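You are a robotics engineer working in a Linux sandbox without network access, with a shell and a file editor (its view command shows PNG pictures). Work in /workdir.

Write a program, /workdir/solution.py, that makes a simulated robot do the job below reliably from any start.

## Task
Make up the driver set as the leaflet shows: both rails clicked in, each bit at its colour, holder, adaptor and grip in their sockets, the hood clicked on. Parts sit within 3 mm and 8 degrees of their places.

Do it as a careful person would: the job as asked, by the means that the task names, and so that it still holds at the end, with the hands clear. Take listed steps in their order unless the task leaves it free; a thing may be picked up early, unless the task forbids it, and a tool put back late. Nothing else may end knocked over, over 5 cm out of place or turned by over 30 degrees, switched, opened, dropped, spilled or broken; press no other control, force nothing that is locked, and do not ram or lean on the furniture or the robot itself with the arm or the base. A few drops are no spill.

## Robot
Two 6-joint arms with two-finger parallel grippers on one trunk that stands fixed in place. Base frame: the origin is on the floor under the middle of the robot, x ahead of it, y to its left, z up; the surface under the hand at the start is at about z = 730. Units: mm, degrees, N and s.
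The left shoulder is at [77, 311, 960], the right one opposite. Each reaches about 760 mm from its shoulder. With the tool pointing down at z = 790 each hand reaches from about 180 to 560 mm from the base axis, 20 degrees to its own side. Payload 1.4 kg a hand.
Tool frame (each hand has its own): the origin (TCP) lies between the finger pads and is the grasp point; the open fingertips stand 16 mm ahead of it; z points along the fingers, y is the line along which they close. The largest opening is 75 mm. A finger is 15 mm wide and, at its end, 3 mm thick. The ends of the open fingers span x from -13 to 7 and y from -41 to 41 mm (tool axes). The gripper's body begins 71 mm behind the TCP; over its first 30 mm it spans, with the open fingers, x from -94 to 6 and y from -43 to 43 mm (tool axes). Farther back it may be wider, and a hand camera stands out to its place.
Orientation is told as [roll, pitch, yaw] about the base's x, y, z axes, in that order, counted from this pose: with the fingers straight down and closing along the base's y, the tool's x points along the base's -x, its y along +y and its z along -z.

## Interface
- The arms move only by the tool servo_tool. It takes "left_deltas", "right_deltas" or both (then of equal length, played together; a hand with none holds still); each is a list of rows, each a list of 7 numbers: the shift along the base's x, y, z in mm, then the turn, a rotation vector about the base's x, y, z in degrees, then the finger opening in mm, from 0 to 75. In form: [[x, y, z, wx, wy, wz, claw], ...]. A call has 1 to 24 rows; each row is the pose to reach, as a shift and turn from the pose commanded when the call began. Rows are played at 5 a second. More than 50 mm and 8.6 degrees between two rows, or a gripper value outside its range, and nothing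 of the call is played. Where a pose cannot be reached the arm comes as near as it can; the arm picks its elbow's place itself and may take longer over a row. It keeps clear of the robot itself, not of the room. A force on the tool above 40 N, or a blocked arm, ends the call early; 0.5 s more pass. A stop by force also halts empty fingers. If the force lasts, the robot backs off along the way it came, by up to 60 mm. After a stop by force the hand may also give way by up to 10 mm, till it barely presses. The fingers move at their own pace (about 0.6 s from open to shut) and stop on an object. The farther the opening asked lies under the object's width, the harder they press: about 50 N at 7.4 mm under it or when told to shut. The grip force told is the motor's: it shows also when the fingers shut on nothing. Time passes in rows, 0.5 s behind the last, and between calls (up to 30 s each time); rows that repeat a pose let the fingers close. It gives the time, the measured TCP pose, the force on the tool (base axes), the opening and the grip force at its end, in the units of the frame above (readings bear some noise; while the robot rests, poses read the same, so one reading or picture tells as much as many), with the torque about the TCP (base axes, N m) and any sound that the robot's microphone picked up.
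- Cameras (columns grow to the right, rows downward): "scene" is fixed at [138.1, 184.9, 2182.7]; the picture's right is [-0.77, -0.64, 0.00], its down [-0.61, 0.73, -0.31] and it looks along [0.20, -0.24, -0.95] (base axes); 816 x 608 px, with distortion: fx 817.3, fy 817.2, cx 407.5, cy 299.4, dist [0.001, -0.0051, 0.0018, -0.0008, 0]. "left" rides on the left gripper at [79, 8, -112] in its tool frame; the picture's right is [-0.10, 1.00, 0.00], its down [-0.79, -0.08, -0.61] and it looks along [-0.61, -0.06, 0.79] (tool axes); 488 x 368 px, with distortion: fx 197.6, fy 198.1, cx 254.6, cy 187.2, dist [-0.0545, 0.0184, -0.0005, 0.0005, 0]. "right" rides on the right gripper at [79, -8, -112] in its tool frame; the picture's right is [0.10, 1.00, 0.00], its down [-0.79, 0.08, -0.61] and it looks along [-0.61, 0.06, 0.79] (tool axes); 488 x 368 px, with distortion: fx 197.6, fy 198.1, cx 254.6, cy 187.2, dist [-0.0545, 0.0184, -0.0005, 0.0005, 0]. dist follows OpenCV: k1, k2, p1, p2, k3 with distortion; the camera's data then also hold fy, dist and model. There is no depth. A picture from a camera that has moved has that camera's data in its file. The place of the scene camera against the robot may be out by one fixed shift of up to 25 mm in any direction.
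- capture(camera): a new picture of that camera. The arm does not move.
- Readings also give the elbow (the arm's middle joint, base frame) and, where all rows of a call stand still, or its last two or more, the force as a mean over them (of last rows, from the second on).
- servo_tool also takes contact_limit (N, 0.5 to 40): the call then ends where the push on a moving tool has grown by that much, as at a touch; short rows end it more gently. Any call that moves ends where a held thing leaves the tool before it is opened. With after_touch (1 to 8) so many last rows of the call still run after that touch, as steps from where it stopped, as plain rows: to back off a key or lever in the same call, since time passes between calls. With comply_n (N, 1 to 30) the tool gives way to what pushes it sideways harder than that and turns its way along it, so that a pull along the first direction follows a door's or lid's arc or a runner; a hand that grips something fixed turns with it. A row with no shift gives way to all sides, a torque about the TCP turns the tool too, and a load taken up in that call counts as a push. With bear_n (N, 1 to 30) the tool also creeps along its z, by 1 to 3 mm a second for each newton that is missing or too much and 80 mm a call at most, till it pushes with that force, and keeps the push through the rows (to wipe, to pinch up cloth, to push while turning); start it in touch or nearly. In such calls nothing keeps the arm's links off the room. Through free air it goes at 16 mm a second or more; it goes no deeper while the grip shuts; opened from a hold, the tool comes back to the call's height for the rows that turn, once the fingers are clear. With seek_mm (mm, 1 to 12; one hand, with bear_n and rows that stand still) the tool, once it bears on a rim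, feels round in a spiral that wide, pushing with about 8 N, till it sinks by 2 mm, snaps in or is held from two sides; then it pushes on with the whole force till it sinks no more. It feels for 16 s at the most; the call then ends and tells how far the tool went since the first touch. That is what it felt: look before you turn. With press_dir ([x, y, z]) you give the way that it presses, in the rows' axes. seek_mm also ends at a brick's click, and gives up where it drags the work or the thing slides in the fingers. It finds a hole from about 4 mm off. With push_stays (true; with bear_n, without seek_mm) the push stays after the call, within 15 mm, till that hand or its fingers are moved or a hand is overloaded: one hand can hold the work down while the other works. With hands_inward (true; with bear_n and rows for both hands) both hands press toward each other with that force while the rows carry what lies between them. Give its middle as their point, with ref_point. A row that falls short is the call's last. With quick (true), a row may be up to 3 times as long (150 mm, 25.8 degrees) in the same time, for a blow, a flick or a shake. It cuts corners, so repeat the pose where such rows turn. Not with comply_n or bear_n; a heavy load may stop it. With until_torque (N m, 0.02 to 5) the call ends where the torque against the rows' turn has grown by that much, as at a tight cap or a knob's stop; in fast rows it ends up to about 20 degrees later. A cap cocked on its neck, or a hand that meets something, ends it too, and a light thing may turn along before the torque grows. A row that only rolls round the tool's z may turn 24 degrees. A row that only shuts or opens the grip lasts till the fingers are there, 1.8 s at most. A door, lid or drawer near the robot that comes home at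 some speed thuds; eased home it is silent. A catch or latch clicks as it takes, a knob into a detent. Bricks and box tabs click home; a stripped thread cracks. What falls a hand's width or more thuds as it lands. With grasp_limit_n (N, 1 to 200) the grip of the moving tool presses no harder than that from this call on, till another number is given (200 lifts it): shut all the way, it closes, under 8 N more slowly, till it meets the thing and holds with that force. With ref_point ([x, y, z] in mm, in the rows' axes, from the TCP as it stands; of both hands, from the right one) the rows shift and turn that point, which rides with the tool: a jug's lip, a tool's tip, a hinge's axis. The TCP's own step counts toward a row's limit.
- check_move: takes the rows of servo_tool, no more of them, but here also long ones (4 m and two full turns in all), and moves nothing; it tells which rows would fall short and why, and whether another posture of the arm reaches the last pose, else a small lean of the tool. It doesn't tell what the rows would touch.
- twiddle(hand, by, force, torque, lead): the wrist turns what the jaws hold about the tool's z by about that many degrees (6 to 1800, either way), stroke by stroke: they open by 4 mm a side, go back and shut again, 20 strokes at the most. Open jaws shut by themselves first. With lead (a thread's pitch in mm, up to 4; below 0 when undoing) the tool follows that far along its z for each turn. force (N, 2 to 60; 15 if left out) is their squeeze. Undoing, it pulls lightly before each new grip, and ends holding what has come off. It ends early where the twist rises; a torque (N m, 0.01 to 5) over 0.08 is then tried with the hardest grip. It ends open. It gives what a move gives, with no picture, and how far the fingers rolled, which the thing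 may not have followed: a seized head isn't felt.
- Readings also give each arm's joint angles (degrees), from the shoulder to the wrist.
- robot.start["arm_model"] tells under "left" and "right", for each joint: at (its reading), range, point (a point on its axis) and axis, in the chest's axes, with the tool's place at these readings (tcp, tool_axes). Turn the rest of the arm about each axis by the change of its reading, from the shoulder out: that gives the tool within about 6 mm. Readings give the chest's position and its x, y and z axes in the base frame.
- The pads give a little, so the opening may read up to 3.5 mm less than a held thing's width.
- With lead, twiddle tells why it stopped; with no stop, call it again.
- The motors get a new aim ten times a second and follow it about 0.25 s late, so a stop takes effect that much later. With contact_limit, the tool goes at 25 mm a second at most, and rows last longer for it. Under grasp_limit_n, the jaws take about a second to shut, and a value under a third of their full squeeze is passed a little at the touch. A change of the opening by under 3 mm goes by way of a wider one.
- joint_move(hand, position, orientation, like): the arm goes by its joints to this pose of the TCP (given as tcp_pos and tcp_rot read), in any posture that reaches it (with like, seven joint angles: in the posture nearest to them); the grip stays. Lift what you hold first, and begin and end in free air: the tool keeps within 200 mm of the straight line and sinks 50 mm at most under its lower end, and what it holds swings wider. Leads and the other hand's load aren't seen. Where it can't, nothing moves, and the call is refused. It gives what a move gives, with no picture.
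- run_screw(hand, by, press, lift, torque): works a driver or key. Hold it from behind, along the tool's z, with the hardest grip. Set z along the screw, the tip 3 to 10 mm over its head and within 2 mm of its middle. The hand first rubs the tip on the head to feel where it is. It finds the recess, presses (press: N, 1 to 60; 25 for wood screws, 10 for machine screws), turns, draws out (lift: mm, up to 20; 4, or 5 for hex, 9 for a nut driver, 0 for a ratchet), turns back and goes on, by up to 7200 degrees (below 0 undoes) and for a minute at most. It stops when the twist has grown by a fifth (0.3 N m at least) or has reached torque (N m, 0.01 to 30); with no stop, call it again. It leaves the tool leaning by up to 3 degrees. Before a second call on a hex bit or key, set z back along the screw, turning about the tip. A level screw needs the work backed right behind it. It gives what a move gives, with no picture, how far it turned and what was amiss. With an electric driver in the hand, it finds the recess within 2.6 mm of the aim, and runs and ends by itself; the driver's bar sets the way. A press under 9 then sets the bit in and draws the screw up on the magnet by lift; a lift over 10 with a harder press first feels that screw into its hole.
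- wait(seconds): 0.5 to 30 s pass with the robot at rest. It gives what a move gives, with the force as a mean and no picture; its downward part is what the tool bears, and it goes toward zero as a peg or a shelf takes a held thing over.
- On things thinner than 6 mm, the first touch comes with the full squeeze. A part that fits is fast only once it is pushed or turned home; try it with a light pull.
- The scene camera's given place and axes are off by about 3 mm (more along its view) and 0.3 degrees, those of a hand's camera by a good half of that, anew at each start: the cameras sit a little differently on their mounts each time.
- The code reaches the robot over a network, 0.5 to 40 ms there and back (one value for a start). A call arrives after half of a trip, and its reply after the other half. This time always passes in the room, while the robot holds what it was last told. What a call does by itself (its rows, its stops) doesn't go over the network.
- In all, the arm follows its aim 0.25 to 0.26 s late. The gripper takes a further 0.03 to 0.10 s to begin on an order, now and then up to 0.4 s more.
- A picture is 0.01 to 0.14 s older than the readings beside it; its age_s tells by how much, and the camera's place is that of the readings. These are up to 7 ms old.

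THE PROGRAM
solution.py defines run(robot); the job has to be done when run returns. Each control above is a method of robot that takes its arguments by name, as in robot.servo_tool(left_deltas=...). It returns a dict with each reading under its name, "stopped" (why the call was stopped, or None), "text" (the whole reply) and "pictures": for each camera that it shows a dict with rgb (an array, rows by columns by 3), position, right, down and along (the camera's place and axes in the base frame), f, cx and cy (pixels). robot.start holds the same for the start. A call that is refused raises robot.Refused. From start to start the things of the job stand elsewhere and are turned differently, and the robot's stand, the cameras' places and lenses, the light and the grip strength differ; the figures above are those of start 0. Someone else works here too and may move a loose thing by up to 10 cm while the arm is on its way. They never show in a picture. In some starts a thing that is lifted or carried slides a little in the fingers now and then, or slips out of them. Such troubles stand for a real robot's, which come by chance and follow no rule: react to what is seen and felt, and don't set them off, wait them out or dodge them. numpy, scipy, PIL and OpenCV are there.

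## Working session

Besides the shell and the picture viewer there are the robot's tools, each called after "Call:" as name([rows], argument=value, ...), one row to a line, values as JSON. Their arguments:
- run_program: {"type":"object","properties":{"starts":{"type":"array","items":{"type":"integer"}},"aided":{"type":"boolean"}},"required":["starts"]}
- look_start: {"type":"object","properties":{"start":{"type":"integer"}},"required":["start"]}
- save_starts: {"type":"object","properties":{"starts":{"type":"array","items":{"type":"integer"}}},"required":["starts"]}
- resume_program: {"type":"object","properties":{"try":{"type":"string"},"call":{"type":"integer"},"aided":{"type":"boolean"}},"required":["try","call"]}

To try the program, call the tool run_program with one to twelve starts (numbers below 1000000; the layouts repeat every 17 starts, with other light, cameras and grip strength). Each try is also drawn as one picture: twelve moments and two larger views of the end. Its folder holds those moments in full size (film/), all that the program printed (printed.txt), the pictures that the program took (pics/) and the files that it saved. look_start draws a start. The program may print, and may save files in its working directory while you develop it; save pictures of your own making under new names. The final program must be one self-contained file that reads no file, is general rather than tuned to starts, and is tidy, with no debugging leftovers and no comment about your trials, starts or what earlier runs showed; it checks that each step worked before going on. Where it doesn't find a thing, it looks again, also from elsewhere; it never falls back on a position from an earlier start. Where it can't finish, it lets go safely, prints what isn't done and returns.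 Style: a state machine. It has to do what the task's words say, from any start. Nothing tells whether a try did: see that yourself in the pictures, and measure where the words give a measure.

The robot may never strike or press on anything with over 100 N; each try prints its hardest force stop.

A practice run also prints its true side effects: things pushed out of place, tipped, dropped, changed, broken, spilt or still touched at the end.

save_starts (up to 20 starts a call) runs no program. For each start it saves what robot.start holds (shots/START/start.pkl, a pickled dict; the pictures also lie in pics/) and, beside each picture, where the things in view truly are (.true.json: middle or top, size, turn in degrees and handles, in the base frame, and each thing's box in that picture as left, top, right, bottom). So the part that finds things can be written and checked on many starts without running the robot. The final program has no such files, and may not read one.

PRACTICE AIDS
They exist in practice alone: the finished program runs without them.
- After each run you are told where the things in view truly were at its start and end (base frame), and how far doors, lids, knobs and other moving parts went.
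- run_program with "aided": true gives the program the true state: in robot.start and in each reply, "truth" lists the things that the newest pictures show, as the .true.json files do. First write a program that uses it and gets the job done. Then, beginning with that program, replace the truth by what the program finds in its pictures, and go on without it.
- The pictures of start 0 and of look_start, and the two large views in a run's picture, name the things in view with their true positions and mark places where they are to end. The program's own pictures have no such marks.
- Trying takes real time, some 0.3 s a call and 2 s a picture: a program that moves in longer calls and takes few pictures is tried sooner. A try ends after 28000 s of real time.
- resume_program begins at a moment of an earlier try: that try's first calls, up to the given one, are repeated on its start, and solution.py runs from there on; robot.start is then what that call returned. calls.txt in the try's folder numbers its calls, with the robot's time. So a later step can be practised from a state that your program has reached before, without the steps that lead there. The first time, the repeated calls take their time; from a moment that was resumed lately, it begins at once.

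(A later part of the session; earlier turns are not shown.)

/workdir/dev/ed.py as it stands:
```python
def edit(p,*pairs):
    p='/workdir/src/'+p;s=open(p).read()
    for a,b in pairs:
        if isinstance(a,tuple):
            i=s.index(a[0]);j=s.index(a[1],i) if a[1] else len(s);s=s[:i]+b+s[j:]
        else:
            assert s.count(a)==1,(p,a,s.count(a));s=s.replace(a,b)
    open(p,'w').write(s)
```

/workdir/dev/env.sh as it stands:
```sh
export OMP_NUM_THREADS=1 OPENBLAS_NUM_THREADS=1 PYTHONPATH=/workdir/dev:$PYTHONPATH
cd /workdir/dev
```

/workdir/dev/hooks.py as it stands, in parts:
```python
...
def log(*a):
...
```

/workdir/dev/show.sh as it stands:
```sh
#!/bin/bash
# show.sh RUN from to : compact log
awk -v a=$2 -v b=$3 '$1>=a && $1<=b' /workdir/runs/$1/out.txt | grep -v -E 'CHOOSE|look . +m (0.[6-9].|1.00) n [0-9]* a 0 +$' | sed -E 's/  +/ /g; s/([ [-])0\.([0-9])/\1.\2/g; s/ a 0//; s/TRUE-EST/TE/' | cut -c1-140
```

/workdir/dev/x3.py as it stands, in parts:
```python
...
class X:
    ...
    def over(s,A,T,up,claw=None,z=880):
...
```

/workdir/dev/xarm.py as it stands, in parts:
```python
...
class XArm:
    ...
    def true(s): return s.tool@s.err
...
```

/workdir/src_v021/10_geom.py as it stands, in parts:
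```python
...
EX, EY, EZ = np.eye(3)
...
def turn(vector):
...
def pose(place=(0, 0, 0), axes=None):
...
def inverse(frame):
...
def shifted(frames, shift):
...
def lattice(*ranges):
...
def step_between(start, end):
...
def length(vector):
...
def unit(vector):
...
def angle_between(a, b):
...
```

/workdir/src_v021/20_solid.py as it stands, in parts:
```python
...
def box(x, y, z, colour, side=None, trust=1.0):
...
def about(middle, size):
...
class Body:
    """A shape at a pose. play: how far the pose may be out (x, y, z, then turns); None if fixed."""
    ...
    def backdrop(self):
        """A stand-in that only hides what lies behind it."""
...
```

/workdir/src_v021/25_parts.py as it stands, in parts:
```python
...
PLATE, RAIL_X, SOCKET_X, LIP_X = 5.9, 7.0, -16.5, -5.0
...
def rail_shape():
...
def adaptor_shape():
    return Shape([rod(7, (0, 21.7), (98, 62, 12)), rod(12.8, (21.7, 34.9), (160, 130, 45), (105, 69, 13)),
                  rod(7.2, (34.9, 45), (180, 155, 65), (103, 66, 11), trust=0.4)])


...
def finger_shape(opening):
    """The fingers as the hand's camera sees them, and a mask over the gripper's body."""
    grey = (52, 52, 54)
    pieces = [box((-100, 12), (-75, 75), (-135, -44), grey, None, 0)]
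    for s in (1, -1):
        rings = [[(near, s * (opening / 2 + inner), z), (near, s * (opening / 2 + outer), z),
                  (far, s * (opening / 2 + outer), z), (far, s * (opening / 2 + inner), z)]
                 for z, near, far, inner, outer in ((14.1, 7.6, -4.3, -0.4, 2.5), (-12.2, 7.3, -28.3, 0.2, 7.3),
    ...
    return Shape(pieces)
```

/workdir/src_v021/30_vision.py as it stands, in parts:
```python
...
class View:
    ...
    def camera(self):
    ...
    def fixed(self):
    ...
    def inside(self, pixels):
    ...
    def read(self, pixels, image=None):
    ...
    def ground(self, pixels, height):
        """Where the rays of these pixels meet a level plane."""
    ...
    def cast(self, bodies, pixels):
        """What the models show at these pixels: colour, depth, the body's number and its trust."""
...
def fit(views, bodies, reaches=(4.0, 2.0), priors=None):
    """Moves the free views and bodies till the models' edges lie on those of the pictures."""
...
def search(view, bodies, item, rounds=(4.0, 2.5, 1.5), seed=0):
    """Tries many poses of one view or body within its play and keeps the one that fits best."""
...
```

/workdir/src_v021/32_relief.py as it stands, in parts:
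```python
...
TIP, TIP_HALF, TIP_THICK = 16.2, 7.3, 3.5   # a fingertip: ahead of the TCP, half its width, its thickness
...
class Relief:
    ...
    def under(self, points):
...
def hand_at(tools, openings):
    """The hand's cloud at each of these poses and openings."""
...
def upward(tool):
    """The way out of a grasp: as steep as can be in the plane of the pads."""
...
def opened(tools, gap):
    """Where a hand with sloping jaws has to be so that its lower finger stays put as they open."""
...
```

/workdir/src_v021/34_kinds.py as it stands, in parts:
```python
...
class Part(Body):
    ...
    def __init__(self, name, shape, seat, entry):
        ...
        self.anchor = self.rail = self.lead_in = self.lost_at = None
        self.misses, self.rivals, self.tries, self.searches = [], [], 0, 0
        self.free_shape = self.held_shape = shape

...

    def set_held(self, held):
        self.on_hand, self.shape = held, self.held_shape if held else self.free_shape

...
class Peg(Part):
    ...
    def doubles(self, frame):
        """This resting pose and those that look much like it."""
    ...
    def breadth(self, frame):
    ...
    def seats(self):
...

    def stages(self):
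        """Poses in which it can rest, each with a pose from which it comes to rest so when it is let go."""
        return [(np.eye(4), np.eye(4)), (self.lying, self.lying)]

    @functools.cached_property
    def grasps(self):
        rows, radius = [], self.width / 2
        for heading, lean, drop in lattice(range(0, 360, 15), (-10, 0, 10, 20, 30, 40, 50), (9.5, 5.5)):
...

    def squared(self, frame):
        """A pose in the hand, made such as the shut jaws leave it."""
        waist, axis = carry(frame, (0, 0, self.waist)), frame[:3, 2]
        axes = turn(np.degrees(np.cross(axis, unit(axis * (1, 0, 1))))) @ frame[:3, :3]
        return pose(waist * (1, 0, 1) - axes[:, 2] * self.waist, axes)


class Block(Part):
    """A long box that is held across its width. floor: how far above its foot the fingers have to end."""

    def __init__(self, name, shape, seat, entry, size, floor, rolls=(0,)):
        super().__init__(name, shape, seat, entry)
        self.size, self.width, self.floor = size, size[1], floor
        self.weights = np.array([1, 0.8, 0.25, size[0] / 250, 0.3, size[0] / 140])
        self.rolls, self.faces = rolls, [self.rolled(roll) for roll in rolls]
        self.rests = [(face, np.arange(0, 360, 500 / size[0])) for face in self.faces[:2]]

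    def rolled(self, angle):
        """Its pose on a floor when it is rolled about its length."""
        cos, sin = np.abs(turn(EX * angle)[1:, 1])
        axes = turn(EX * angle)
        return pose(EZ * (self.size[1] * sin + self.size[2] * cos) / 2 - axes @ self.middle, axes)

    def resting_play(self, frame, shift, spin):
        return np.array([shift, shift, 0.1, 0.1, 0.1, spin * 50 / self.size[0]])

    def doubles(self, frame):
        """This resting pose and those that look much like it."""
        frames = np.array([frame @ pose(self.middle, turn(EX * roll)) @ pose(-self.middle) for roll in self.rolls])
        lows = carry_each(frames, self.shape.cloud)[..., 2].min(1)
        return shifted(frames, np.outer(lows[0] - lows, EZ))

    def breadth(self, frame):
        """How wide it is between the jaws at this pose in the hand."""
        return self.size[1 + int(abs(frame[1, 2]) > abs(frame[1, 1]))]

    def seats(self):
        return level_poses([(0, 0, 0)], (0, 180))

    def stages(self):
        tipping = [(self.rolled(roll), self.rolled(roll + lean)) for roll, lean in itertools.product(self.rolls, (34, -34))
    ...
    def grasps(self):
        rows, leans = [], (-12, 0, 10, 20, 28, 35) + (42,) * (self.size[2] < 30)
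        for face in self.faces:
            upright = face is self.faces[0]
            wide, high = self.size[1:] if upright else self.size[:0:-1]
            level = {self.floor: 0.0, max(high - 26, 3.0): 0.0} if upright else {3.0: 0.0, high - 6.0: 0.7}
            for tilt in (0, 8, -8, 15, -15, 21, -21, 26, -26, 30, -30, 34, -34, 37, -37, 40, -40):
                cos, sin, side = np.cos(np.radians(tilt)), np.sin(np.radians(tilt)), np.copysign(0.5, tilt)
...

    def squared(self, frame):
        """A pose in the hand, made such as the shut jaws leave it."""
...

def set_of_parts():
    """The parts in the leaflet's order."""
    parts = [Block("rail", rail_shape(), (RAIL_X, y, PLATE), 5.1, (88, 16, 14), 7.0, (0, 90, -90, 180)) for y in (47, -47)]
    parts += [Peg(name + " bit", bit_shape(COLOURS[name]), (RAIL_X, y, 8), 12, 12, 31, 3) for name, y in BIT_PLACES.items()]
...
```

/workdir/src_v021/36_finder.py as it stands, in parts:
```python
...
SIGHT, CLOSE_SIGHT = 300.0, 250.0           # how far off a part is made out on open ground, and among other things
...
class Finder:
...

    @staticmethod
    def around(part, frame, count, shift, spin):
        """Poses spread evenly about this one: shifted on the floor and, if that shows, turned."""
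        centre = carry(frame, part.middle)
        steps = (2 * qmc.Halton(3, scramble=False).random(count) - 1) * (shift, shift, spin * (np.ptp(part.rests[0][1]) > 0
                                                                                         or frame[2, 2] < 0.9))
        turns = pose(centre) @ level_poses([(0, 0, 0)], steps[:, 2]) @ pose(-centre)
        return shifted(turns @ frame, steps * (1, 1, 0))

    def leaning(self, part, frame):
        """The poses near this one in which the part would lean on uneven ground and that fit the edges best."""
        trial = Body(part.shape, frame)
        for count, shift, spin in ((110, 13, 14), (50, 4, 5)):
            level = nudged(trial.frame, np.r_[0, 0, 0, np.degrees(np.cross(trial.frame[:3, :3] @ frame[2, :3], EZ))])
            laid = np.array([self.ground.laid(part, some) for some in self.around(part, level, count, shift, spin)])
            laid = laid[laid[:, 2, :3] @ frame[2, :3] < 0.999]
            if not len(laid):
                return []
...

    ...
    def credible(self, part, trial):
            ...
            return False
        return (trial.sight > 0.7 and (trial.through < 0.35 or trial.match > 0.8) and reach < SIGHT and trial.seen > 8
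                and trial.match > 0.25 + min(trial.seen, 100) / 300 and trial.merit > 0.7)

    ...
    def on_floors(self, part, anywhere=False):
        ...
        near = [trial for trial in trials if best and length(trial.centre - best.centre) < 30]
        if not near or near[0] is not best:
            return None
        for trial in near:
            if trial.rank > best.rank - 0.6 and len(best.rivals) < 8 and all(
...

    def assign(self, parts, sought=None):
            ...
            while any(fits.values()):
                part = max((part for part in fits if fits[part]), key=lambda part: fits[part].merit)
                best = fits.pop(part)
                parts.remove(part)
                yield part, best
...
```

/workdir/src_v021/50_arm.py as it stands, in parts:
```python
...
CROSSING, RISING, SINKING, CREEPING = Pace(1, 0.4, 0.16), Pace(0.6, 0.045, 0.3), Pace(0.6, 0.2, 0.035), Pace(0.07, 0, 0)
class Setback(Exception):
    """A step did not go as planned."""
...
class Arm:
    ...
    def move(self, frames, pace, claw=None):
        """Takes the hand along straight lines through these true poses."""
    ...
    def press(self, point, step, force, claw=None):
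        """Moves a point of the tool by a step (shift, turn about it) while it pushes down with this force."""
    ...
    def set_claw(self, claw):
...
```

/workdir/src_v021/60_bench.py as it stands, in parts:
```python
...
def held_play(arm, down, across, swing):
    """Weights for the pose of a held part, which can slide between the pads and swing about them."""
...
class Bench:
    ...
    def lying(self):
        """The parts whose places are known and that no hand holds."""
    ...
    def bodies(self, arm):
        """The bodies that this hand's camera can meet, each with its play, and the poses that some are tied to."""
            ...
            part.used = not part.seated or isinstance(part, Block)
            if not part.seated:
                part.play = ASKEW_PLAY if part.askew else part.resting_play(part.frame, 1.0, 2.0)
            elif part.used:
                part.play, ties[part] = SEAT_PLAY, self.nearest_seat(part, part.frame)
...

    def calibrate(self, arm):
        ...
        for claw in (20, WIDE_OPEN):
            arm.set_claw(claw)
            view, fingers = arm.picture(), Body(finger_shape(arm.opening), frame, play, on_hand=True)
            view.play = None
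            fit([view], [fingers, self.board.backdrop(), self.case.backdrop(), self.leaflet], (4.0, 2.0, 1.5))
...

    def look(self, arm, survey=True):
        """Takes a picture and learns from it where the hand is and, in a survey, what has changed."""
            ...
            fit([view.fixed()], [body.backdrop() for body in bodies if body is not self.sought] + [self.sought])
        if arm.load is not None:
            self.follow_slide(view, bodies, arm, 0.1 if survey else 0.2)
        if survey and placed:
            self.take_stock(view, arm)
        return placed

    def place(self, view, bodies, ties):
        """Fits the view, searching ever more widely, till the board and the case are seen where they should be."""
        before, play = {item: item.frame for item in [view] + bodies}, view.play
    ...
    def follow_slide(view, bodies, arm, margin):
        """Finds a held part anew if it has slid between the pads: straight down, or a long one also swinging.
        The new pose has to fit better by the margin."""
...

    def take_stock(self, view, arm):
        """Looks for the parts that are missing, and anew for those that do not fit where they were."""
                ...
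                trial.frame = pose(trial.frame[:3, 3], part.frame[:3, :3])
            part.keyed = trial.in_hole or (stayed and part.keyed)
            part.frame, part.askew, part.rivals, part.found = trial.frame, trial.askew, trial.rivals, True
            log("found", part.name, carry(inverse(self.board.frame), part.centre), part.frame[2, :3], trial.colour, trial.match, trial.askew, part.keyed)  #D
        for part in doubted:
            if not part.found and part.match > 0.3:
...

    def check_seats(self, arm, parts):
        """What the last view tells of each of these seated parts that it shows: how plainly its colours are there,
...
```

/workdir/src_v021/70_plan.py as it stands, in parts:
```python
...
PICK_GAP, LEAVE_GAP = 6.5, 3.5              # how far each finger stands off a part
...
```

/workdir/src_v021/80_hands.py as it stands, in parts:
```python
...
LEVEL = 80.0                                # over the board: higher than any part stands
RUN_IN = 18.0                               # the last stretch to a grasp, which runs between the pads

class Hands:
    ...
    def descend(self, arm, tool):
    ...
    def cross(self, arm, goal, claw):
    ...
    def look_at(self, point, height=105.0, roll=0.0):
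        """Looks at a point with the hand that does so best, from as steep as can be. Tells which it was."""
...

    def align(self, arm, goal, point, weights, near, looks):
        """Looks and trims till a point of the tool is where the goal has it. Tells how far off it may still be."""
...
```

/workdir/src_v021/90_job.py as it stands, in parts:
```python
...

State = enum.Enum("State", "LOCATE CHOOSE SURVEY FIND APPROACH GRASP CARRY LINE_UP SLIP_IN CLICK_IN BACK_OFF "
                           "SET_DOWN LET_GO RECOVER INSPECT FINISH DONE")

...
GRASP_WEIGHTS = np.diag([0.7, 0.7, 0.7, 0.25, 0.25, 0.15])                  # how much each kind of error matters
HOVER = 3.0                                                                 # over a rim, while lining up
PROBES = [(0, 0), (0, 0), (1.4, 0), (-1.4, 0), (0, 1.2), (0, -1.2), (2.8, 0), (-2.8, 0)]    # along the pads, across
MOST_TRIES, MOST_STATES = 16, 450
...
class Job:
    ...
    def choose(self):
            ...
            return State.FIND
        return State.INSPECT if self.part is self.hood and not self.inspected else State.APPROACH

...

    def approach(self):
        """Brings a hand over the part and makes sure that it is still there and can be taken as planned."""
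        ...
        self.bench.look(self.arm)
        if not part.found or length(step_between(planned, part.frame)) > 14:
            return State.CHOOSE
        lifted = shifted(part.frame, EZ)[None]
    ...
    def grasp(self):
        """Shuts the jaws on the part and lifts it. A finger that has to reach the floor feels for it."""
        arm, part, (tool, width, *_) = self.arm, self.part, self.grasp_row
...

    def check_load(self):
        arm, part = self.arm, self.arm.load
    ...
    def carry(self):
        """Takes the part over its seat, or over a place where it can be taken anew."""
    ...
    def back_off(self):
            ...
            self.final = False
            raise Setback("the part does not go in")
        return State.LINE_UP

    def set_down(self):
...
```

```bash
cd /workdir; . dev/env.sh; python3 - <<'E'
from ed import edit
edit('25_parts.py',
 ('(103, 66, 11), trust=0.4)])','(103, 66, 11), trust=0.1)])'),
 ('''    grey = (52, 52, 54)
    pieces = [box((-100, 12), (-75, 75), (-135, -44), grey, None, 0)]''',
  '''    grey = (52, 52, 54)
    pieces = [box((-100, 12), about(0, max(96, opening + 60)), (-135, -44), grey, None, 0)]'''))
edit('34_kinds.py',
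 ('self.misses, self.rivals, self.tries, self.searches = [], [], 0, 0','self.misses, self.rivals, self.refuted, self.tries, self.searches = [], [], [], 0, 0'),
 ('''        self.rests = [(face, np.arange(0, 360, 500 / size[0])) for face in self.faces[:2]]
''','''        self.rests = [(face, np.arange(0, 360, 500 / size[0])) for face in self.faces[::2]]
'''),
 ('''            wide, high = self.size[1:] if upright else self.size[:0:-1]
''','''            wide, high = self.size[1:] if abs(face[2, 2]) > 0.5 else self.size[:0:-1]
'''),
 ('26, -26, 30, -30, 34, -34, 37, -37, 40, -40)','26, -26, 29, -29, 32, -32, 35, -35, 38, -38)'),
 ('(-12, 0, 10, 20, 28, 35) + (42,)','(-12, 0, 10, 20, 28, 35) + (41,)'),
 (('    def stages(self):\n        tipping','    @functools.cached_property\n    def grasps(self):\n        rows, leans'),'''    def stages(self):
        return [(face, face) for face in self.faces]

'''),
 (('''    def squared(self, frame):
        """A pose in the hand, made such as the shut jaws leave it."""
        across''','def set_of_parts'),'''    def squared(self, frame):
        """A pose in the hand, made such as the shut jaws leave it. Sloping jaws roll it about its lower edge."""
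        across = frame[:3, 1 + int(abs(frame[1, 2]) > abs(frame[1, 1]))]
        roll = angle_between(across, EY * across[1])
        axes = turn(unit(np.cross(across, EY * across[1])) * roll) @ frame[:3, :3]
        corners = lattice([0], (-0.5, 0.5), (-0.5, 0.5)) * self.size * (roll > 6)
        pivot = max(corners, key=lambda corner: abs(frame[1, :3] @ corner) + 0.01 * frame[2, :3] @ corner)
        middle = carry(frame, self.middle + pivot) - axes @ pivot
        return pose(middle * (1, 0, 1) - axes @ self.middle, axes)


class Rail(Block):
    """It can lie on any long face. Only its holes tell which: clues are votes on the way that they face."""

    ROW = lattice(range(-33, 34, 11), [0], [14])            # its holes and the flats between them

    def __init__(self, y):
        super().__init__("rail", rail_shape(), (RAIL_X, y, PLATE), 5.1, (88, 16, 14), 7.0, (0, 180, 90, -90))
        self.clues = []

    def votes(self, frames):
        return np.array([sum(vote for way, vote in self.clues if way @ frame[:3, 2] > 0.7) for frame in frames])

    @property
    def unread(self):
        """Whether it is still open which way its holes face."""
        votes = self.votes(self.doubles(self.frame))
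        return votes.max() <= 0 and np.count_nonzero(votes) < 2

    def turn_right(self, allowed=lambda frame: True):
        """Of the allowed poses that look alike, takes on the one that fits the clues best."""
        frames = list(filter(allowed, self.doubles(self.frame))) or [self.frame]
        self.frame = frames[self.votes(frames).clip(-1, 9).argmax()]

    def stages(self):
        """It can also be let go on an edge, to tip over."""
        tips = (0, 34), (0, -34), (90, 28), (-90, -28)
        return super().stages() + [(self.rolled(roll), self.rolled(roll + lean)) for roll, lean in tips]


'''),
 ('''[Block("rail", rail_shape(), (RAIL_X, y, PLATE), 5.1, (88, 16, 14), 7.0, (0, 90, -90, 180)) for y in (47, -47)]''','[Rail(47), Rail(-47)]'))
edit('36_finder.py',
 ('(trial.through < 0.35 or trial.match > 0.8) and reach < SIGHT and trial.seen > 8\n                and trial.match',
  '(trial.through < 0.35 or trial.match > 0.8 or trial.merit > 1.1)\n                and reach < SIGHT and trial.seen > 8 and trial.match'),
 ('''        if not near or near[0] is not best:
            return None
''','''        if not near or (near[0] is not best and length(step_between(near[0].frame, best.frame)) > 8):
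            return None
        if isinstance(part, Peg) and trials[0].rank > near[0].rank + 0.25:
            return None
'''),
 ('''                part = max((part for part in fits if fits[part]), key=lambda part: fits[part].merit)
''','''                part = max((part for part in fits if fits[part]),
                           key=lambda part: fits[part].merit - part.refuted_at(fits[part].centre))
'''))
edit('34_kinds.py',
 ('''    def set_held(self, held):''','''    def refuted_at(self, centre):
        """Whether the jaws have told that what stands there is something else."""
        return any(length(centre - place) < 8 for place in self.refuted)

    def set_held(self, held):'''))
edit('60_bench.py',
 ('''        if arm.load is not None:
            self.follow_slide''','''        if isinstance(arm.load, Peg) or (survey and arm.load is not None):
            self.follow_slide'''),
 ('''            self.take_stock(view, arm)
''','''            self.take_stock(view, arm)
            for part in self.lying():
                if isinstance(part, Rail) and not part.seated and part.match > 0.5:
                    self.read_faces(view, self.bodies(arm)[0], part)
'''),
 (('        """Finds a held part anew','    def take_stock'),'''        """Finds a held part anew if it has slid between the pads: straight down, or a long one also along them
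        and swinging. The new pose has to fit better by the margin."""
        part, up = arm.load, upward(arm.true) @ arm.true[:3, :3]
        small, down, any_way = ((2, 2, 2), 0), ((6, 0.1, 0.1), 0), ((8, 0.2 + part.span / 100, 7), 0.05)
        for spreads, more in (down,) if isinstance(part, Peg) else (small, down, any_way):
            trial = Body(part.shape, part.anchor, held_play(arm, *spreads), on_hand=True)
            scene = [body.backdrop() for body in bodies if body is not part] + [trial]
            if spreads[0] < 3:
                fit([view.fixed()], scene, (4.0,), {trial: part.anchor})
            elif part.match < 0.7:
                search(view, scene, trial, (2.5, 1.5))
            fit([view.fixed()], scene, (2.5, 1.5), {trial: part.anchor})
            rise = up @ (carry(trial.frame, part.middle) - carry(part.anchor, part.middle))
            can_be = rise < (2.5 if isinstance(part, Peg) else 6) and carry(trial.frame, part.shape.cloud)[:, 2].min() < TIP - 2
            if (can_be and trial.match > max(part.match + margin + more, 0.45)
                    and trial.seen * trial.match > part.seen * part.match + 1.5):
                log("slid", part.name, step_between(part.anchor, trial.frame), part.match, trial.match, part.seen, trial.seen)  #D
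                part.frame = part.anchor = trial.frame
                part.seen, part.match = trial.seen, trial.match
            if part.match > 0.75:
                break

'''),
 ('''            part.keyed = trial.in_hole or''','''            if moved > 30 and isinstance(part, Rail):
                part.clues = []
            part.keyed = trial.in_hole or'''),
 ('''            part.frame, part.askew, part.rivals, part.found = trial.frame, trial.askew, trial.rivals, True
''','''            part.frame, part.askew, part.rivals, part.found = trial.frame, trial.askew, trial.rivals, True
            part.match = trial.match
'''),
 ('''    def check_seats(''','''    @staticmethod
    def read_faces(view, bodies, rail):
        """Notes which of the rail's faces that are in plain sight have holes, and which have none."""
        others = [body for body in bodies if body is not rail]
        for frame in rail.doubles(rail.frame):
            rows = carry(inverse(view.camera) @ frame, rail.ROW + lattice(range(-8, 9, 2), (-2, 0, 2), [0])[:, None])
            pixels, row = view.pixels(rows), rows[len(rows) // 2]
            facing = -unit(row.mean(0)) @ view.camera[:3, :3].T @ frame[:3, 2]
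            if facing > 0.4 and length(row.mean(0)) < SIGHT + 50 and view.inside(pixels).all() and (
                    view.cast(others, view.pixels(row))[1] > row[:, 2] - 3).all():
                steps = np.diff(np.log(view.read(pixels).mean(2) + 10)) * (1, -1, 1, -1, 1, -1)
                contrast = np.abs(np.median(steps, axis=1)).max()
                rail.clues.append((frame[:3, 2], 3 if contrast > 0.35 else -1))
                if rail.votes([frame])[0] < 4: log("face", frame[:3, 2], facing, contrast)  #D
        rail.turn_right()

    def check_seats('''))
edit('90_job.py',
 ('SURVEY FIND APPROACH GRASP CARRY LINE_UP SLIP_IN CLICK_IN BACK_OFF "\n                           "SET_DOWN','SURVEY FIND EXAMINE APPROACH GRASP CARRY LINE_UP SLIP_IN CLICK_IN "\n                           "BACK_OFF SET_DOWN'),
 ('PROBES = [(0, 0), (0, 0), (1.4, 0), (-1.4, 0), (0, 1.2), (0, -1.2), (2.8, 0), (-2.8, 0)]    # along the pads, across',
  'PROBES = [(0.3, 0), (1.6, 0), (-1.1, 0), (0.3, 0), (0.3, 1.2), (0.3, -1.2), (3, 0), (-2.6, 0)]     # along the pads, across'),
 ('''        return State.INSPECT if self.part is self.hood''','''        if isinstance(self.part, Rail) and self.part.unread:
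            return State.EXAMINE
        return State.INSPECT if self.part is self.hood'''),
 ('''    def approach(self):''','''    def examine(self):
        """Looks at a rail whose holes have not shown from several sides, to tell which way up it lies."""
        rail = self.part
        for roll in (0, 45, -45):
            if rail.found and rail.unread:
                self.hands.look_at(rail.centre, 90, roll)
        return State.APPROACH if rail.found else State.CHOOSE

    def approach(self):'''),
 ('''        if not part.found or length(step_between(planned, part.frame)) > 14:
''','''        if not part.found or length(step_between(planned, part.frame)) > 14:
'''),
 (('        """Shuts the jaws on the part and lifts it.','    def check_load'),'''        """Shuts the jaws on the part and lifts it."""
        arm, part, (tool, width, *_) = self.arm, self.part, self.grasp_row
        part.misses.append((arm.side, tool))

        def goal():
            return opened(part.frame @ tool, PICK_GAP)

        self.hands.descend(arm, goal())
        if self.hands.align(arm, goal, np.zeros(3), GRASP_WEIGHTS, 0.5, 3) > 3:
            raise Setback("the hand did not get to the part")
        points, closing = hand_at(goal()[None], [arm.claw])[0], step_between(goal(), part.frame @ tool)
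        on_floor = (points[:, 2] - self.bench.ground.under(points)).min() < 1.5
        if on_floor:
            self.hands.feel_floor(arm, -0.6 * closing[:2])
        if length(closing) > 2:
            arm.press(arm.true[:3, 3], closing, FLOOR_PUSH * on_floor, width)
        arm.set_claw(0)
        self.check_kind()
        held, along = inverse(arm.true) @ part.frame, np.cross(EY, upward(arm.true) @ arm.true[:3, :3])
        if on_floor:
            held[:3, 3] = inverse(tool)[:3, 3] + along * (along @ (held - inverse(tool))[:3, 3])
        part.frame = part.anchor = part.squared(held)
        part.set_held(True)
        part.askew, arm.load, self.probe = False, part, 0
        log("  shut", arm.opening, part.frame[:3, 3])  #D
        self.check_load()
        self.hands.rise(arm)
        self.check_load()
        self.bench.look(arm)
        part.misses.pop()
        return State.CARRY

    def check_kind(self):
        """Tells from the width between the jaws whether they have the part, and which way round."""
        arm, part = self.arm, self.part
        if isinstance(part, Rail):
            part.turn_right(lambda frame: abs(part.breadth(inverse(arm.true) @ frame) - arm.opening - 1) < 1)
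        elif part.lead_in and arm.opening > part.width - 0.95 and not part.refuted_at(part.centre):
            part.refuted.append(part.centre)
            for peg in self.bench.lying():
                peg.found = peg.seated or not peg.lead_in or (peg.keyed and peg is not part)
            raise Setback("the jaws have something wider")

'''),
 ('''            raise Setback("the part does not go in")
        return State.LINE_UP
''','''            raise Setback("the part does not go in")
        return State.LINE_UP if self.probe % 3 else State.CARRY
'''),
 ('''        arm.set_claw(claw)
        self.hands.rise(arm)
''','''        if isinstance(part, Rail):
            part.clues = [(part.frame[:3, 2], 0.5)]
        arm.set_claw(claw)
        if abs(arm.true[2, 1]) > 0.7:       # the lower finger slides out level from under a part that tips
            arm.move([shifted(arm.true, 14 * unit(upward(arm.true) * (1, 1, 0)))], CREEPING)
        self.hands.rise(arm)
'''))
edit('80_hands.py',
 ('''RUN_IN = 18.0 ''','''FLOOR_PUSH = 4.0                            # keeps a fingertip on the floor
RUN_IN = 18.0 '''),
 ('''    def align(self''','''    @staticmethod
    def feel_floor(arm, slide):
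        """Lowers the hand till a fingertip bears on the floor, and slides it along there."""
        for _ in range(4):
            height = arm.true[2, 3]
            arm.press(arm.true[:3, 3], (0, 0, -2.5, 0, 0, 0), FLOOR_PUSH)
            log("  floor", arm.true[2, 3] - height, arm.force)  #D
            if arm.true[2, 3] > height - 1.5:
                break
        if length(slide) > 1:
            arm.press(arm.true[:3, 3], np.r_[slide, 0, 0, 0, 0], FLOOR_PUSH)

    def align(self'''))
E
cd /workdir; python3 build.py; cd dev; timeout 500 python3 t17.py '[8,14,15,4]' -1 | cut -c1-260
```

```text
2342 lines
8 18s rai:R28(l35 t-32 r21>l35 t0 r38)@-129,-260 R12(l20 t0 r34>l20 t55 r61)@-34,-300 R2 rai:R13(l20 t21 r54>l20 t0 r121)@-68,20 R2 red:L0 ora:L1 yel:L1 gre:L1 blu:R1 pur:R3 pin:R2 whi:L5 hol:R0 ada:R0 gri:R1 hoo:R0
14 17s rai:R31(l35 t-34 r12>l35 t0 r112)@-143,60 R13(l20 t0 r125>l20 t-55 r55)@-68,60 R2 rai:R13(l20 t-14 r53>l20 t0 r125)@-136,60 R2 red:L1 ora:R2 yel:R1 gre:R4 blu:R0 pur:R4 pin:R2 whi:R10(l50 t0 r5>l50 t0 r110) hol:R0 ada:R0 gri:R1 hoo:R0
15 13s rai:R4 rai:R26(l19 t45 r57>l19 t0 r120)@-61,60 R13(l10 t0 r103>l9 t55 r38)@102,20 R2 red:L1 ora:R1 yel:R0 gre:R2 blu:R0 pur:R1 pin:R0 whi:R3 hol:R0 ada:R0 gri:R1 hoo:R2
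4 12s rai:R8(l41 t0 r8>l41 t0 r100) rai:R4 red:L0 ora:L1 yel:L1 gre:L1 blu:R1 pur:R2 pin:R1 whi:L5 hol:R0 ada:R0 gri:R20(l14 t0 r123>l14 t0 r94)@-170,-46 R13(l-33 t0 r46>l57 t0 r78)@-68,20 R1 hoo:R0
```

```bash
cd /workdir; . dev/env.sh; python3 - <<'E'
from ed import edit
edit('90_job.py',
 (('        self.check_kind()\n        held','        part.set_held(True)'),'''        if on_floor:
            off, along = arm.true[:3, 3] - (part.frame @ tool)[:3, 3], unit(np.cross(arm.true[:3, 1], EZ))
            part.frame = shifted(part.frame, off - along * (along @ off))
        self.check_kind()
        part.frame = part.anchor = part.squared(inverse(arm.true) @ part.frame)
'''))
edit('60_bench.py',
 ('''not part.seated and part.match > 0.5:
                    self.read_faces(view, self.bodies(arm)[0], part)
''','''not part.seated:
                    self.read_faces(view, self.bodies(arm)[0], part)
'''),
 ('for frame in rail.doubles(rail.frame):','for frame in rail.doubles(rail.frame) if rail.match > 0.5 else []:'))
E
cd /workdir; python3 build.py; echo "dict(setbacks=4,calls=170,real=2700)" > dev/limit.txt
```

```text
2342 lines
```

Call:
run_program(starts=[8,14,15,31], aided=true)

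```text
start 8: the program ran to its end; ended at 336 s after 172 calls; force stops 0; side effects: bit rail is still touched; picture: runs/022_start8/film.png
truly, at the start (base frame, mm): red collar bit middle [510.0, 180.0, 765.0], turned -90.0 degrees; orange collar bit middle [450.0, 140.0, 765.0], turned -90.0 degrees; yellow collar bit middle [510.0, 100.0, 765.0], turned -90.0 degrees; green collar bit middle [450.0, 220.0, 765.0], turned -90.0 degrees; blue collar bit middle [450.0, 100.0, 765.0], turned -90.0 degrees; purple collar bit middle [510.0, 140.0, 765.0], turned -90.0 degrees; pink collar bit middle [450.0, 180.0, 765.0], turned -90.0 degrees; white collar bit middle [510.0, 220.0, 765.0], turned -90.0 degrees; silver bit holder middle [435.0, -315.0, 767.0], turned -90.0 degrees; gold socket adaptor middle [457.0, -231.0, 762.0], turned -36.0 degrees; stubby grip middle [379.0, -408.0, 765.0], turned 50.0 degrees; bit rail middle [673.0, -21.0, 738.0], turned -92.0 degrees; bit rail middle [605.0, -118.0, 747.0], turned -56.0 degrees; clear hood middle [530.0, -335.0, 770.0], turned -90.0 degrees; driver case middle [470.0, -80.0, 749.0], turned -90.0 degrees; driver set board middle [510.0, -80.0, 742.0], turned -90.0 degrees
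truly, at the end (base frame, mm): blue collar bit middle [450.0, 100.0, 765.0], turned -90.0 degrees; white collar bit middle [510.0, 220.0, 765.0], turned -90.0 degrees; silver bit holder middle [435.0, -315.0, 767.0], turned -90.0 degrees; gold socket adaptor middle [457.0, -231.0, 762.0], turned -36.0 degrees; stubby grip middle [379.0, -408.0, 765.0], turned 50.0 degrees; bit rail middle [573.0, -103.0, 751.0], turned -149.0 degrees; bit rail middle [476.0, -33.0, 753.0], turned 90.0 degrees; clear hood middle [530.0, -335.0, 770.0], turned -90.0 degrees; driver set board middle [510.0, -80.0, 742.0], turned -90.0 degrees; driver case middle [469.0, -80.0, 749.0], turned -90.0 degrees; driver set leaflet middle [810.0, -124.0, 863.0], turned -91.0 degrees
Not in place: rail, red bit, orange bit, yellow bit, green bit, blue bit, purple bit, pink bit, white bit, holder, adaptor, grip, hood

start 14: the program ran to its end; ended at 230 s after 116 calls; force stops 0; side effects: none; picture: runs/022_start14/film.png
truly, at the start (base frame, mm): red collar bit middle [560.0, 130.0, 765.0], turned -90.0 degrees; orange collar bit middle [500.0, 90.0, 765.0], turned -90.0 degrees; yellow collar bit middle [560.0, 50.0, 765.0], turned -90.0 degrees; green collar bit middle [500.0, 170.0, 765.0], turned -90.0 degrees; blue collar bit middle [500.0, 50.0, 765.0], turned -90.0 degrees; purple collar bit middle [560.0, 90.0, 765.0], turned -90.0 degrees; pink collar bit middle [500.0, 130.0, 765.0], turned -90.0 degrees; white collar bit middle [560.0, 170.0, 765.0], turned -90.0 degrees; silver bit holder middle [485.0, -365.0, 767.0], turned -90.0 degrees; gold socket adaptor middle [469.0, -262.0, 762.0], turned -38.0 degrees; stubby grip middle [478.0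, -485.0, 765.0], turned -172.0 degrees; bit rail middle [728.0, -113.0, 738.0], turned -99.0 degrees; bit rail middle [591.0, -157.0, 747.0], turned -91.0 degrees; clear hood middle [609.0, -332.0, 770.0], turned -14.0 degrees; driver case middle [520.0, -130.0, 749.0], turned -90.0 degrees; blue plug middle [508.0, 572.0, 736.0], turned -90.0 degrees
truly, at the end (base frame, mm): red collar bit middle [560.0, 130.0, 765.0], turned -90.0 degrees; orange collar bit middle [500.0, 90.0, 765.0], turned -90.0 degrees; yellow collar bit middle [560.0, 50.0, 765.0], turned -90.0 degrees; green collar bit middle [500.0, 170.0, 765.0], turned -90.0 degrees; blue collar bit middle [500.0, 50.0, 765.0], turned -90.0 degrees; purple collar bit middle [560.0, 90.0, 765.0], turned -90.0 degrees; pink collar bit middle [500.0, 130.0, 765.0], turned -90.0 degrees; white collar bit middle [560.0, 170.0, 765.0], turned -90.0 degrees; silver bit holder middle [485.0, -365.0, 767.0], turned -90.0 degrees; gold socket adaptor middle [469.0, -262.0, 762.0], turned -38.0 degrees; stubby grip middle [478.0, -485.0, 765.0], turned -172.0 degrees; bit rail middle [736.0, -111.0, 738.0], turned -98.0 degrees; bit rail middle [591.0, -157.0, 747.0], turned -91.0 degrees; clear hood middle [609.0, -332.0, 770.0], turned -14.0 degrees; blue plug middle [508.0, 572.0, 736.0], turned -90.0 degrees; driver case middle [520.0, -130.0, 749.0], turned -90.0 degrees
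Not in place: rail, rail, red bit, orange bit, yellow bit, green bit, blue bit, purple bit, pink bit, white bit, holder, adaptor, grip, hood

start 15: the program ran to its end; ended at 305 s after 172 calls; force stops 0; side effects: bit rail is still touched; picture: runs/022_start15/film.png
truly, at the start (base frame, mm): red collar bit middle [510.0, 130.0, 765.0], turned -90.0 degrees; orange collar bit middle [450.0, 90.0, 765.0], turned -90.0 degrees; yellow collar bit middle [510.0, 50.0, 765.0], turned -90.0 degrees; green collar bit middle [450.0, 170.0, 765.0], turned -90.0 degrees; blue collar bit middle [450.0, 50.0, 765.0], turned -90.0 degrees; purple collar bit middle [510.0, 90.0, 765.0], turned -90.0 degrees; pink collar bit middle [450.0, 130.0, 765.0], turned -90.0 degrees; white collar bit middle [510.0, 170.0, 765.0], turned -90.0 degrees; silver bit holder middle [435.0, -365.0, 767.0], turned -90.0 degrees; gold socket adaptor middle [477.0, -288.0, 762.0], turned -147.0 degrees; stubby grip middle [390.0, -457.0, 765.0], turned 102.0 degrees; bit rail middle [643.0, -64.0, 747.0], turned -132.0 degrees; bit rail middle [663.0, -157.0, 743.0], turned 104.0 degrees; clear hood middle [596.0, -366.0, 770.0], turned 66.0 degrees; driver case middle [470.0, -130.0, 749.0], turned -90.0 degrees; driver set board middle [510.0, -130.0, 742.0], turned -90.0 degrees
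truly, at the end (base frame, mm): red collar bit middle [510.0, 130.0, 765.0], turned -90.0 degrees; orange collar bit middle [450.0, 90.0, 765.0], turned -90.0 degrees; yellow collar bit middle [510.0, 50.0, 765.0], turned -90.0 degrees; green collar bit middle [450.0, 170.0, 765.0], turned -90.0 degrees; blue collar bit middle [450.0, 50.0, 765.0], turned -90.0 degrees; purple collar bit middle [510.0, 90.0, 765.0], turned -90.0 degrees; pink collar bit middle [450.0, 130.0, 765.0], turned -90.0 degrees; white collar bit middle [510.0, 170.0, 765.0], turned -90.0 degrees; silver bit holder middle [435.0, -365.0, 767.0], turned -90.0 degrees; gold socket adaptor middle [477.0, -288.0, 762.0], turned -147.0 degrees; stubby grip middle [390.0, -457.0, 765.0], turned 102.0 degrees; bit rail middle [477.0, -83.0, 753.0], turned -90.0 degrees; bit rail middle [476.0, -177.0, 757.0], turned -90.0 degrees; clear hood middle [596.0, -367.0, 770.0], turned 65.0 degrees; driver case middle [469.0, -130.0, 749.0], turned -90.0 degrees; driver set board middle [510.0, -130.0, 742.0], turned -90.0 degrees
Not in place: rail, red bit, orange bit, yellow bit, green bit, blue bit, purple bit, pink bit, white bit, holder, adaptor, grip, hood

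start 31: the program ran to its end; ended at 275 s after 173 calls; force stops 0; side effects: none; picture: runs/022_start31/film.png
truly, at the start (base frame, mm): red collar bit middle [560.0, 130.0, 765.0], turned -90.0 degrees; orange collar bit middle [500.0, 90.0, 765.0], turned -90.0 degrees; yellow collar bit middle [560.0, 50.0, 765.0], turned -90.0 degrees; green collar bit middle [500.0, 170.0, 765.0], turned -90.0 degrees; blue collar bit middle [500.0, 50.0, 765.0], turned -90.0 degrees; purple collar bit middle [560.0, 90.0, 765.0], turned -90.0 degrees; pink collar bit middle [500.0, 130.0, 765.0], turned -90.0 degrees; white collar bit middle [560.0, 170.0, 765.0], turned -90.0 degrees; silver bit holder middle [485.0, -365.0, 767.0], turned -90.0 degrees; gold socket adaptor middle [469.0, -262.0, 762.0], turned -38.0 degrees; stubby grip middle [478.0, -485.0, 765.0], turned -172.0 degrees; bit rail middle [728.0, -113.0, 738.0], turned -99.0 degrees; bit rail middle [591.0, -157.0, 747.0], turned -91.0 degrees; clear hood middle [609.0, -332.0, 770.0], turned -14.0 degrees; blue plug middle [508.0, 572.0, 736.0], turned -90.0 degrees
truly, at the end (base frame, mm): red collar bit middle [560.0, 130.0, 765.0], turned -90.0 degrees; orange collar bit middle [500.0, 90.0, 765.0], turned -90.0 degrees; yellow collar bit middle [560.0, 50.0, 765.0], turned -90.0 degrees; green collar bit middle [500.0, 170.0, 765.0], turned -90.0 degrees; blue collar bit middle [500.0, 50.0, 765.0], turned -90.0 degrees; purple collar bit middle [560.0, 90.0, 765.0], turned -90.0 degrees; pink collar bit middle [500.0, 130.0, 765.0], turned -90.0 degrees; white collar bit middle [560.0, 170.0, 765.0], turned -90.0 degrees; silver bit holder middle [485.0, -365.0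, 767.0], turned -90.0 degrees; gold socket adaptor middle [469.0, -262.0, 762.0], turned -38.0 degrees; stubby grip middle [478.0, -485.0, 765.0], turned -172.0 degrees; bit rail middle [526.0, -83.0, 753.0], turned -90.0 degrees; bit rail middle [591.0, -157.0, 747.0], turned -91.0 degrees; clear hood middle [609.0, -332.0, 770.0], turned -14.0 degrees; driver case middle [519.0, -130.0, 749.0], turned -90.0 degrees; driver set board middle [560.0, -130.0, 742.0], turned -90.0 degrees
Not in place: rail, red bit, orange bit, yellow bit, green bit, blue bit, purple bit, pink bit, white bit, holder, adaptor, grip, hood
```

```bash
cd /workdir; . dev/env.sh; ./show.sh 022_start14 10 120 | grep -v -E "trimmed|SURVEY|doubt" | head -75
```

```text
14 calib right [-1.7 .21 3.8 .22 .04 -.01] .96
15 found rail [193.2 17.2 2.8] [-.13 .92 -.38] 1.17 .71 True False
15 face [-.84 .40 .38] .86 .09
17 found rail [71.3 -27.6 7.1] [.00 .00 1.00] 1.09 .80 False False
17 face [-.83 .37 .41] .64 .05
17 face [.00 -.00 1.00] .73 1.59
17 face [-1.00 .02 .00] .45 .06
19 found holder [-35.1 -234.8 27.0] [.00 .00 1.00] .47 .94 False True
19 found adaptor [-51.0 -131.7 22.5] [.00 .00 1.00] 1.49 .45 False False
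21 found hood [90.2 -202.1 30.1] [-.00 -.00 1.00] 1.36 .86 False False
23 found grip [-42.3 -354.9 25.1] [-.01 .00 1.00] .38 .90 False False
23 EXAMINE rail None
25 face [-.82 .39 .41] .78 .05
27 face [-.79 .41 .46] .65 .06
29 face [-.78 .41 .47] .89 .07
29 face [-1.00 .02 .00] .55 .04
29 APPROACH rail None
29 pick right l30 t-32 False [12.2]
31 FIND rail right
33 found rail [191.8 12.6 4.6] [-.12 -.42 -.90] 1.06 .84 True False
33 face [-.83 .36 .42] .76 .05
33 EXAMINE rail right
35 face [-.83 .38 .41] .79 .08
37 face [-.80 .38 .46] .68 .05
39 face [-.80 .39 .45] .89 .05
39 face [-1.00 .02 .00] .55 .04
39 APPROACH rail right
39 pick right l13 t-54 False [10.8]
41 found rail [202.1 17.1 -2.0] [-.00 1.00 -.00] .29 .77 False False
41 face [-.99 .17 .00] .41 .05
41 face [.00 .00 1.00] .78 .03
41 APPROACH rail right
41 pick right l40 t-37 False [11.3]
43 found rail [206.9 17.6 -2.1] [-.00 -1.00 .00] .48 .72 False False
43 face [.00 .00 1.00] .67 .02
43 GRASP rail right
45 align [-3.0 -.82 -18.4 .03 2.0 .36] 13.08
54 align [-6.9 -1.8 -14.6 -1.30 5.6 2.7] 11.50
63 align [-6.6 -1.47 -15.0 -1.40 6.0 2.6] 11.60
71 SETBACK the hand did not get to the part
71 RECOVER rail right
73 APPROACH rail right
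73 pick right l40 t-37 False [3.9]
75 found rail [212.6 17.8 -2.0] [-.00 -1.00 .00] .44 .67 False False
75 face [.00 .00 1.00] .63 .02
75 GRASP rail right
77 align [-3.4 -3.4 -14.9 .10 1.7 .95] 10.97
86 align [-11.8 -.29 -14.6 -1.18 5.4 2.6] 13.20
95 align [-11.9 .02 -14.8 -1.19 5.7 1.48] 13.35
103 SETBACK the hand did not get to the part
103 RECOVER rail right
105 APPROACH rail right
105 pick right l40 t-37 False [3.0]
107 found rail [216.6 19.0 -2.0] [-.00 -1.00 .00] .43 .71 False False
107 face [.00 .00 1.00] .63 .03
107 APPROACH rail right
107 FIND rail right
109 found rail [217.0 18.9 -1.9] [.00 1.00 .00] .91 .69 False False
109 face [-.99 .13 -.00] .75 .07
109 face [-.00 .00 1.00] .47 .05
109 APPROACH rail right
109 FIND rail right
111 found rail [216.9 18.9 -1.8] [.00 1.00 .00] .91 .71 False False
111 face [-.99 .13 -.00] .75 .06
111 face [-.00 -.00 1.00] .48 .06
111 APPROACH rail right
111 FIND rail right
113 found rail [216.8 19.2 -1.7] [-.00 1.00 .00] .92 .71 False False
113 face [-.99 .13 -.00] .75 .07
113 face [-.00 .00 1.00] .47 .06
113 APPROACH rail right
113 FIND rail right
115 found rail [216.7 19.2 -1.7] [-.00 1.00 .00] .91 .69 False False
115 face [-.99 .13 -.00] .75 .11
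115 face [-.00 .00 1.00] .47 .05
```

```bash
cd /workdir; . dev/env.sh; for r in 8 15 31; do echo == $r; grep -E "pick|way|shut|SETBACK|slid|EXAMINE|BACK_OFF|floor|LET_GO" runs/022_start$r/out.txt 2>/dev/null || grep -E "pick|way|shut|SETBACK|slid|EXAMINE|BACK_OFF|floor|LET_GO" ../runs/022_start$r/out.txt | sed -E 's/  +/ /g; s/([ [-])0\.([0-9])/\1.\2/g' | cut -c1-100; done
```

```text
== 8
23 pick right l28 t15 False [40.8]
34 floor -3.69 [.60 -.20 8.6]
35 floor -.21 [3.9 2.8 9.9]
38 shut 15.20 [4.1 .00 19.1]
40 slid rail [-1.7 .17 .00 -.01 .11 -.22] .40 .83 137.00 135.00
40 way 9.35 [-68.0 60.0 .00] l26 t0 [133.4]
46 LET_GO rail right
50 pick right l19 t0 True [115.9]
58 shut 14.80 [5.9 -.00 24.1]
60 way 1.12 seat l20 t0 [59.8]
71 LET_GO rail right
75 EXAMINE rail right
110 EXAMINE rail right
114 pick right l35 t-29 False [18.8]
123 floor -3.23 [.40 .40 6.4]
124 floor -.20 [-3.9 -1.5 7.0]
127 shut 13.00 [-12.5 7.0 22.3]
129 way 20.66 [-177.0 340.0 -2.0] l34 t0 [33.7]
142 LET_GO rail right
146 pick left l9 t0 False [47.1]
162 shut 13.00 [11.0 7.0 18.4]
164 way 11.77 [102.0 -20.0 .00] l10 t-56 [67.5]
== 15
23 pick right l40 t0 True [25.5]
30 shut 14.90 [4.9 .00 29.2]
32 way 1.46 seat l42 t0 [95.1]
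45 LET_GO rail right
49 EXAMINE rail right
53 pick right l15 t38 False [52.9]
56 pick right l13 t37 False [53.4]
77 shut .00 [15.4 -7.0 5.7]
77 SETBACK the jaws are empty
81 pick right l20 t32 False [29.1]
93 floor -4.11 [-4.6 -.40 8.2]
94 floor -.19 [-6.5 -2.5 7.6]
97 shut 13.20 [-.02 -7.0 12.3]
99 slid rail [2.5 -.47 7.1 -.19 -.01 -.28] .30 .57 73.00 74.00
99 way 11.68 [102.0 60.0 .00] l18 t55 [75.7]
107 LET_GO rail right
114 pick right l27 t0 False [39.3]
122 shut 12.90 [-3.2 -7.0 22.8]
124 way 12.08 [102.0 20.0 .00] l28 t55 [88.2]
130 LET_GO rail right
135 pick right l28 t0 True [48.0]
143 shut 14.90 [14.7 .00 18.7]
145 way 8.86 [-68.0 60.0 .00] l28 t0 [120.0]
151 LET_GO rail right
157 pick right l20 t0 True [121.2]
164 shut 14.90 [13.5 -.00 21.4]
166 way 1.00 seat l19 t0 [89.2]
== 31
23 EXAMINE rail None
29 pick right l17 t-57 False [53.7]
33 EXAMINE rail right
37 pick right l34 t-38 False [9.3]
51 floor -4.21 [-9.7 -1.8 9.1]
52 floor .18 [-5.8 -1.30 9.0]
55 shut 12.90 [-25.1 7.0 30.0]
57 way 21.17 [-143.0 60.0 -2.0] l34 t0 [106.8]
59 slid rail [1.15 .24 1.7 .09 -.00 .07] .37 .50 34.00 37.00
79 LET_GO rail right
83 pick right l20 t0 False [120.8]
92 shut 12.90 [4.2 7.0 20.4]
94 way 11.76 [-68.0 60.0 .00] l20 t-55 [59.9]
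101 LET_GO rail right
106 pick right l28 t0 True [101.6]
116 shut 14.80 [-1.6 .00 27.9]
118 way 9.11 [-136.0 60.0 -10.0] l27 t0 [117.8]
124 LET_GO rail right
128 pick right l27 t0 True [117.4]
134 shut 14.80 [-.86 .00 27.7]
136 way 9.11 [-136.0 60.0 -10.0] l28 t0 [117.4]
142 LET_GO rail right
146 pick right l27 t0 True [119.5]
154 shut 14.80 [-1.08 .00 29.5]
156 way 1.36 seat l27 t0 [28.4]
169 LET_GO rail right
```

```bash
cd /workdir; . dev/env.sh; python3 t28.py 022_start14 43 56 | cut -c1-150; ./show.sh 022_start14 43 54 | grep -E "trimm|look"; python3 t28.py 022_start31 39 52 | cut -c1-150; ./show.sh 022_start31 39 52 | grep -E "align|trimm"; python3 ds.py 022_start14 '[43,45,54,63]' 1.3 2
```

```text
[ 12.87  66.92  45.77  22.88  66.2  -71.63]
43 cap [0. 0. 0. 0. 0. 0.] [ 708.8 -122.2  841. ] true-read [ 3.68 -9.59  9.77]  qt-q [-1.53 -2.98  5.95 -6.18 -2.67  0.19]
44 ser [ -1.    17.   -14.55  -4.17  -1.38  -1.86] [ 734.2 -125.1  761.1] 
45 cap [ -1.    17.   -14.55  -4.17  -1.38  -1.86] [ 734.2 -125.1  761.1] true-read [  1.36 -13.28  13.11]  qt-q [-1.74 -6.02 11.91 -9.11 -2.69 -0.15]
46 ser [ -1.01  15.96 -10.69  -8.29  -1.29  -1.5 ] [ 734.8 -125.3  757.4] 
47 ser [ -1.02  15.42  -8.27 -11.91  -1.32  -0.87] [ 737.1 -124.7  756.8] 
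48 ser [ -1.04  15.6   -7.76 -13.56  -1.38  -0.63] [ 738.9 -124.3  755.9] 
49 ser [ -1.05  15.35  -7.25 -13.85  -1.46  -0.61] [ 738.5 -124.3  756.1] 
50 ser [ -1.05  15.26  -6.89 -14.31  -1.5   -0.51] [ 738.5 -124.2  755.9] 
51 ser [ -1.09  15.3   -6.84 -14.51  -1.58  -0.58] [ 738.8 -124.3  755.8] 
52 ser [ -1.1   15.32  -6.86 -14.55  -1.69  -0.57] [ 738.8 -124.1  755.8] 
53 ser [ -0.35  15.34  -7.06 -14.49   0.74   0.52] [ 739.  -121.8  755.5] 
54 cap [ -0.35  15.34  -7.06 -14.49   0.74   0.52] [ 739.  -121.8  755.5] true-read [  3.85 -15.    14.97]  qt-q [-1.99 -4.18  8.17 -7.63 -3.03  0.04]
55 ser [ -0.31  14.9   -6.09 -15.1    0.62   0.52] [ 738.  -121.2  755.5] 
56 ser [ -0.35  14.84  -6.01 -15.44   0.59   0.75] [ 738.8 -121.3  756.6] 
53 trimmed [-6.1 -2.7 -8.7 -.19 1.35 .41]
[ 11.91  66.26  44.23  27.31  70.6  -73.77]
39 cap [0. 0. 0. 0. 0. 0.] [ 709.8 -147.5  847. ] true-read [-12.65  -3.36  10.85]  qt-q [ -0.57  -8.17  15.59 -10.81  -1.92   0.5 ]
40 ser [-0.48 14.36 -5.61 -8.97 -0.58 -0.45] [ 722.7 -148.9  746.9] 
41 cap [-0.48 14.36 -5.61 -8.97 -0.58 -0.45] [ 722.7 -148.9  746.9] true-read [-14.46  -4.25  12.04]  qt-q [ -0.56  -9.48  19.21 -13.17  -1.73   0.48]
42 ser [ -0.5   13.98  -4.8  -10.58   0.32   0.27] [ 726.1 -151.1  749.5] 
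43 ser [ -0.51  13.78  -4.1  -11.67  -0.08   0.29] [ 726.8 -149.8  750. ] 
44 ser [ -0.52  13.6   -3.1  -12.89  -0.02   0.34] [ 727.1 -150.1  748.6] 
45 ser [ -0.56  13.73  -2.28 -13.63  -0.1    0.32] [ 725.3 -150.7  743.4] 
46 ser [ -0.56  13.65  -2.1  -13.76  -0.23  -0.64] [ 725.7 -150.4  743.9] 
47 cap [ -0.56  13.65  -2.1  -13.76  -0.23  -0.64] [ 725.7 -150.4  743.9] true-read [-13.75  -3.68  12.19]  qt-q [ -0.52  -8.4   17.12 -12.14  -1.72  
48 ser [ -0.52  13.59  -1.92 -14.19   0.13  -0.05] [ 726.2 -150.8  744.2] 
49 ser [ -0.56  13.34  -1.41 -14.97   0.28   0.08] [ 727.5 -151.5  745.7] 
50 ser [ -0.59  13.69  -2.09 -14.58   0.22   0.78] [ 727.6 -151.5  744.9] 
51 ser [ -0.58  13.62  -1.3  -14.79   0.3    0.85] [ 724.9 -152.1  740.8] 
52 ser [ -0.55  13.4   -0.87 -15.04   0.26   0.9 ] [ 724.5 -151.7  741. ] 
41 align [2.7 -1.41 -2.5 .19 .02 -.31] 2.76
46 trimmed [-.15 .03 .25 .04 .53 -.02]
47 align [2.1 -1.02 .39 .13 2.1 2.0] 1.79
50 trimmed [.19 .32 -.43 -.13 .57 .49]
```

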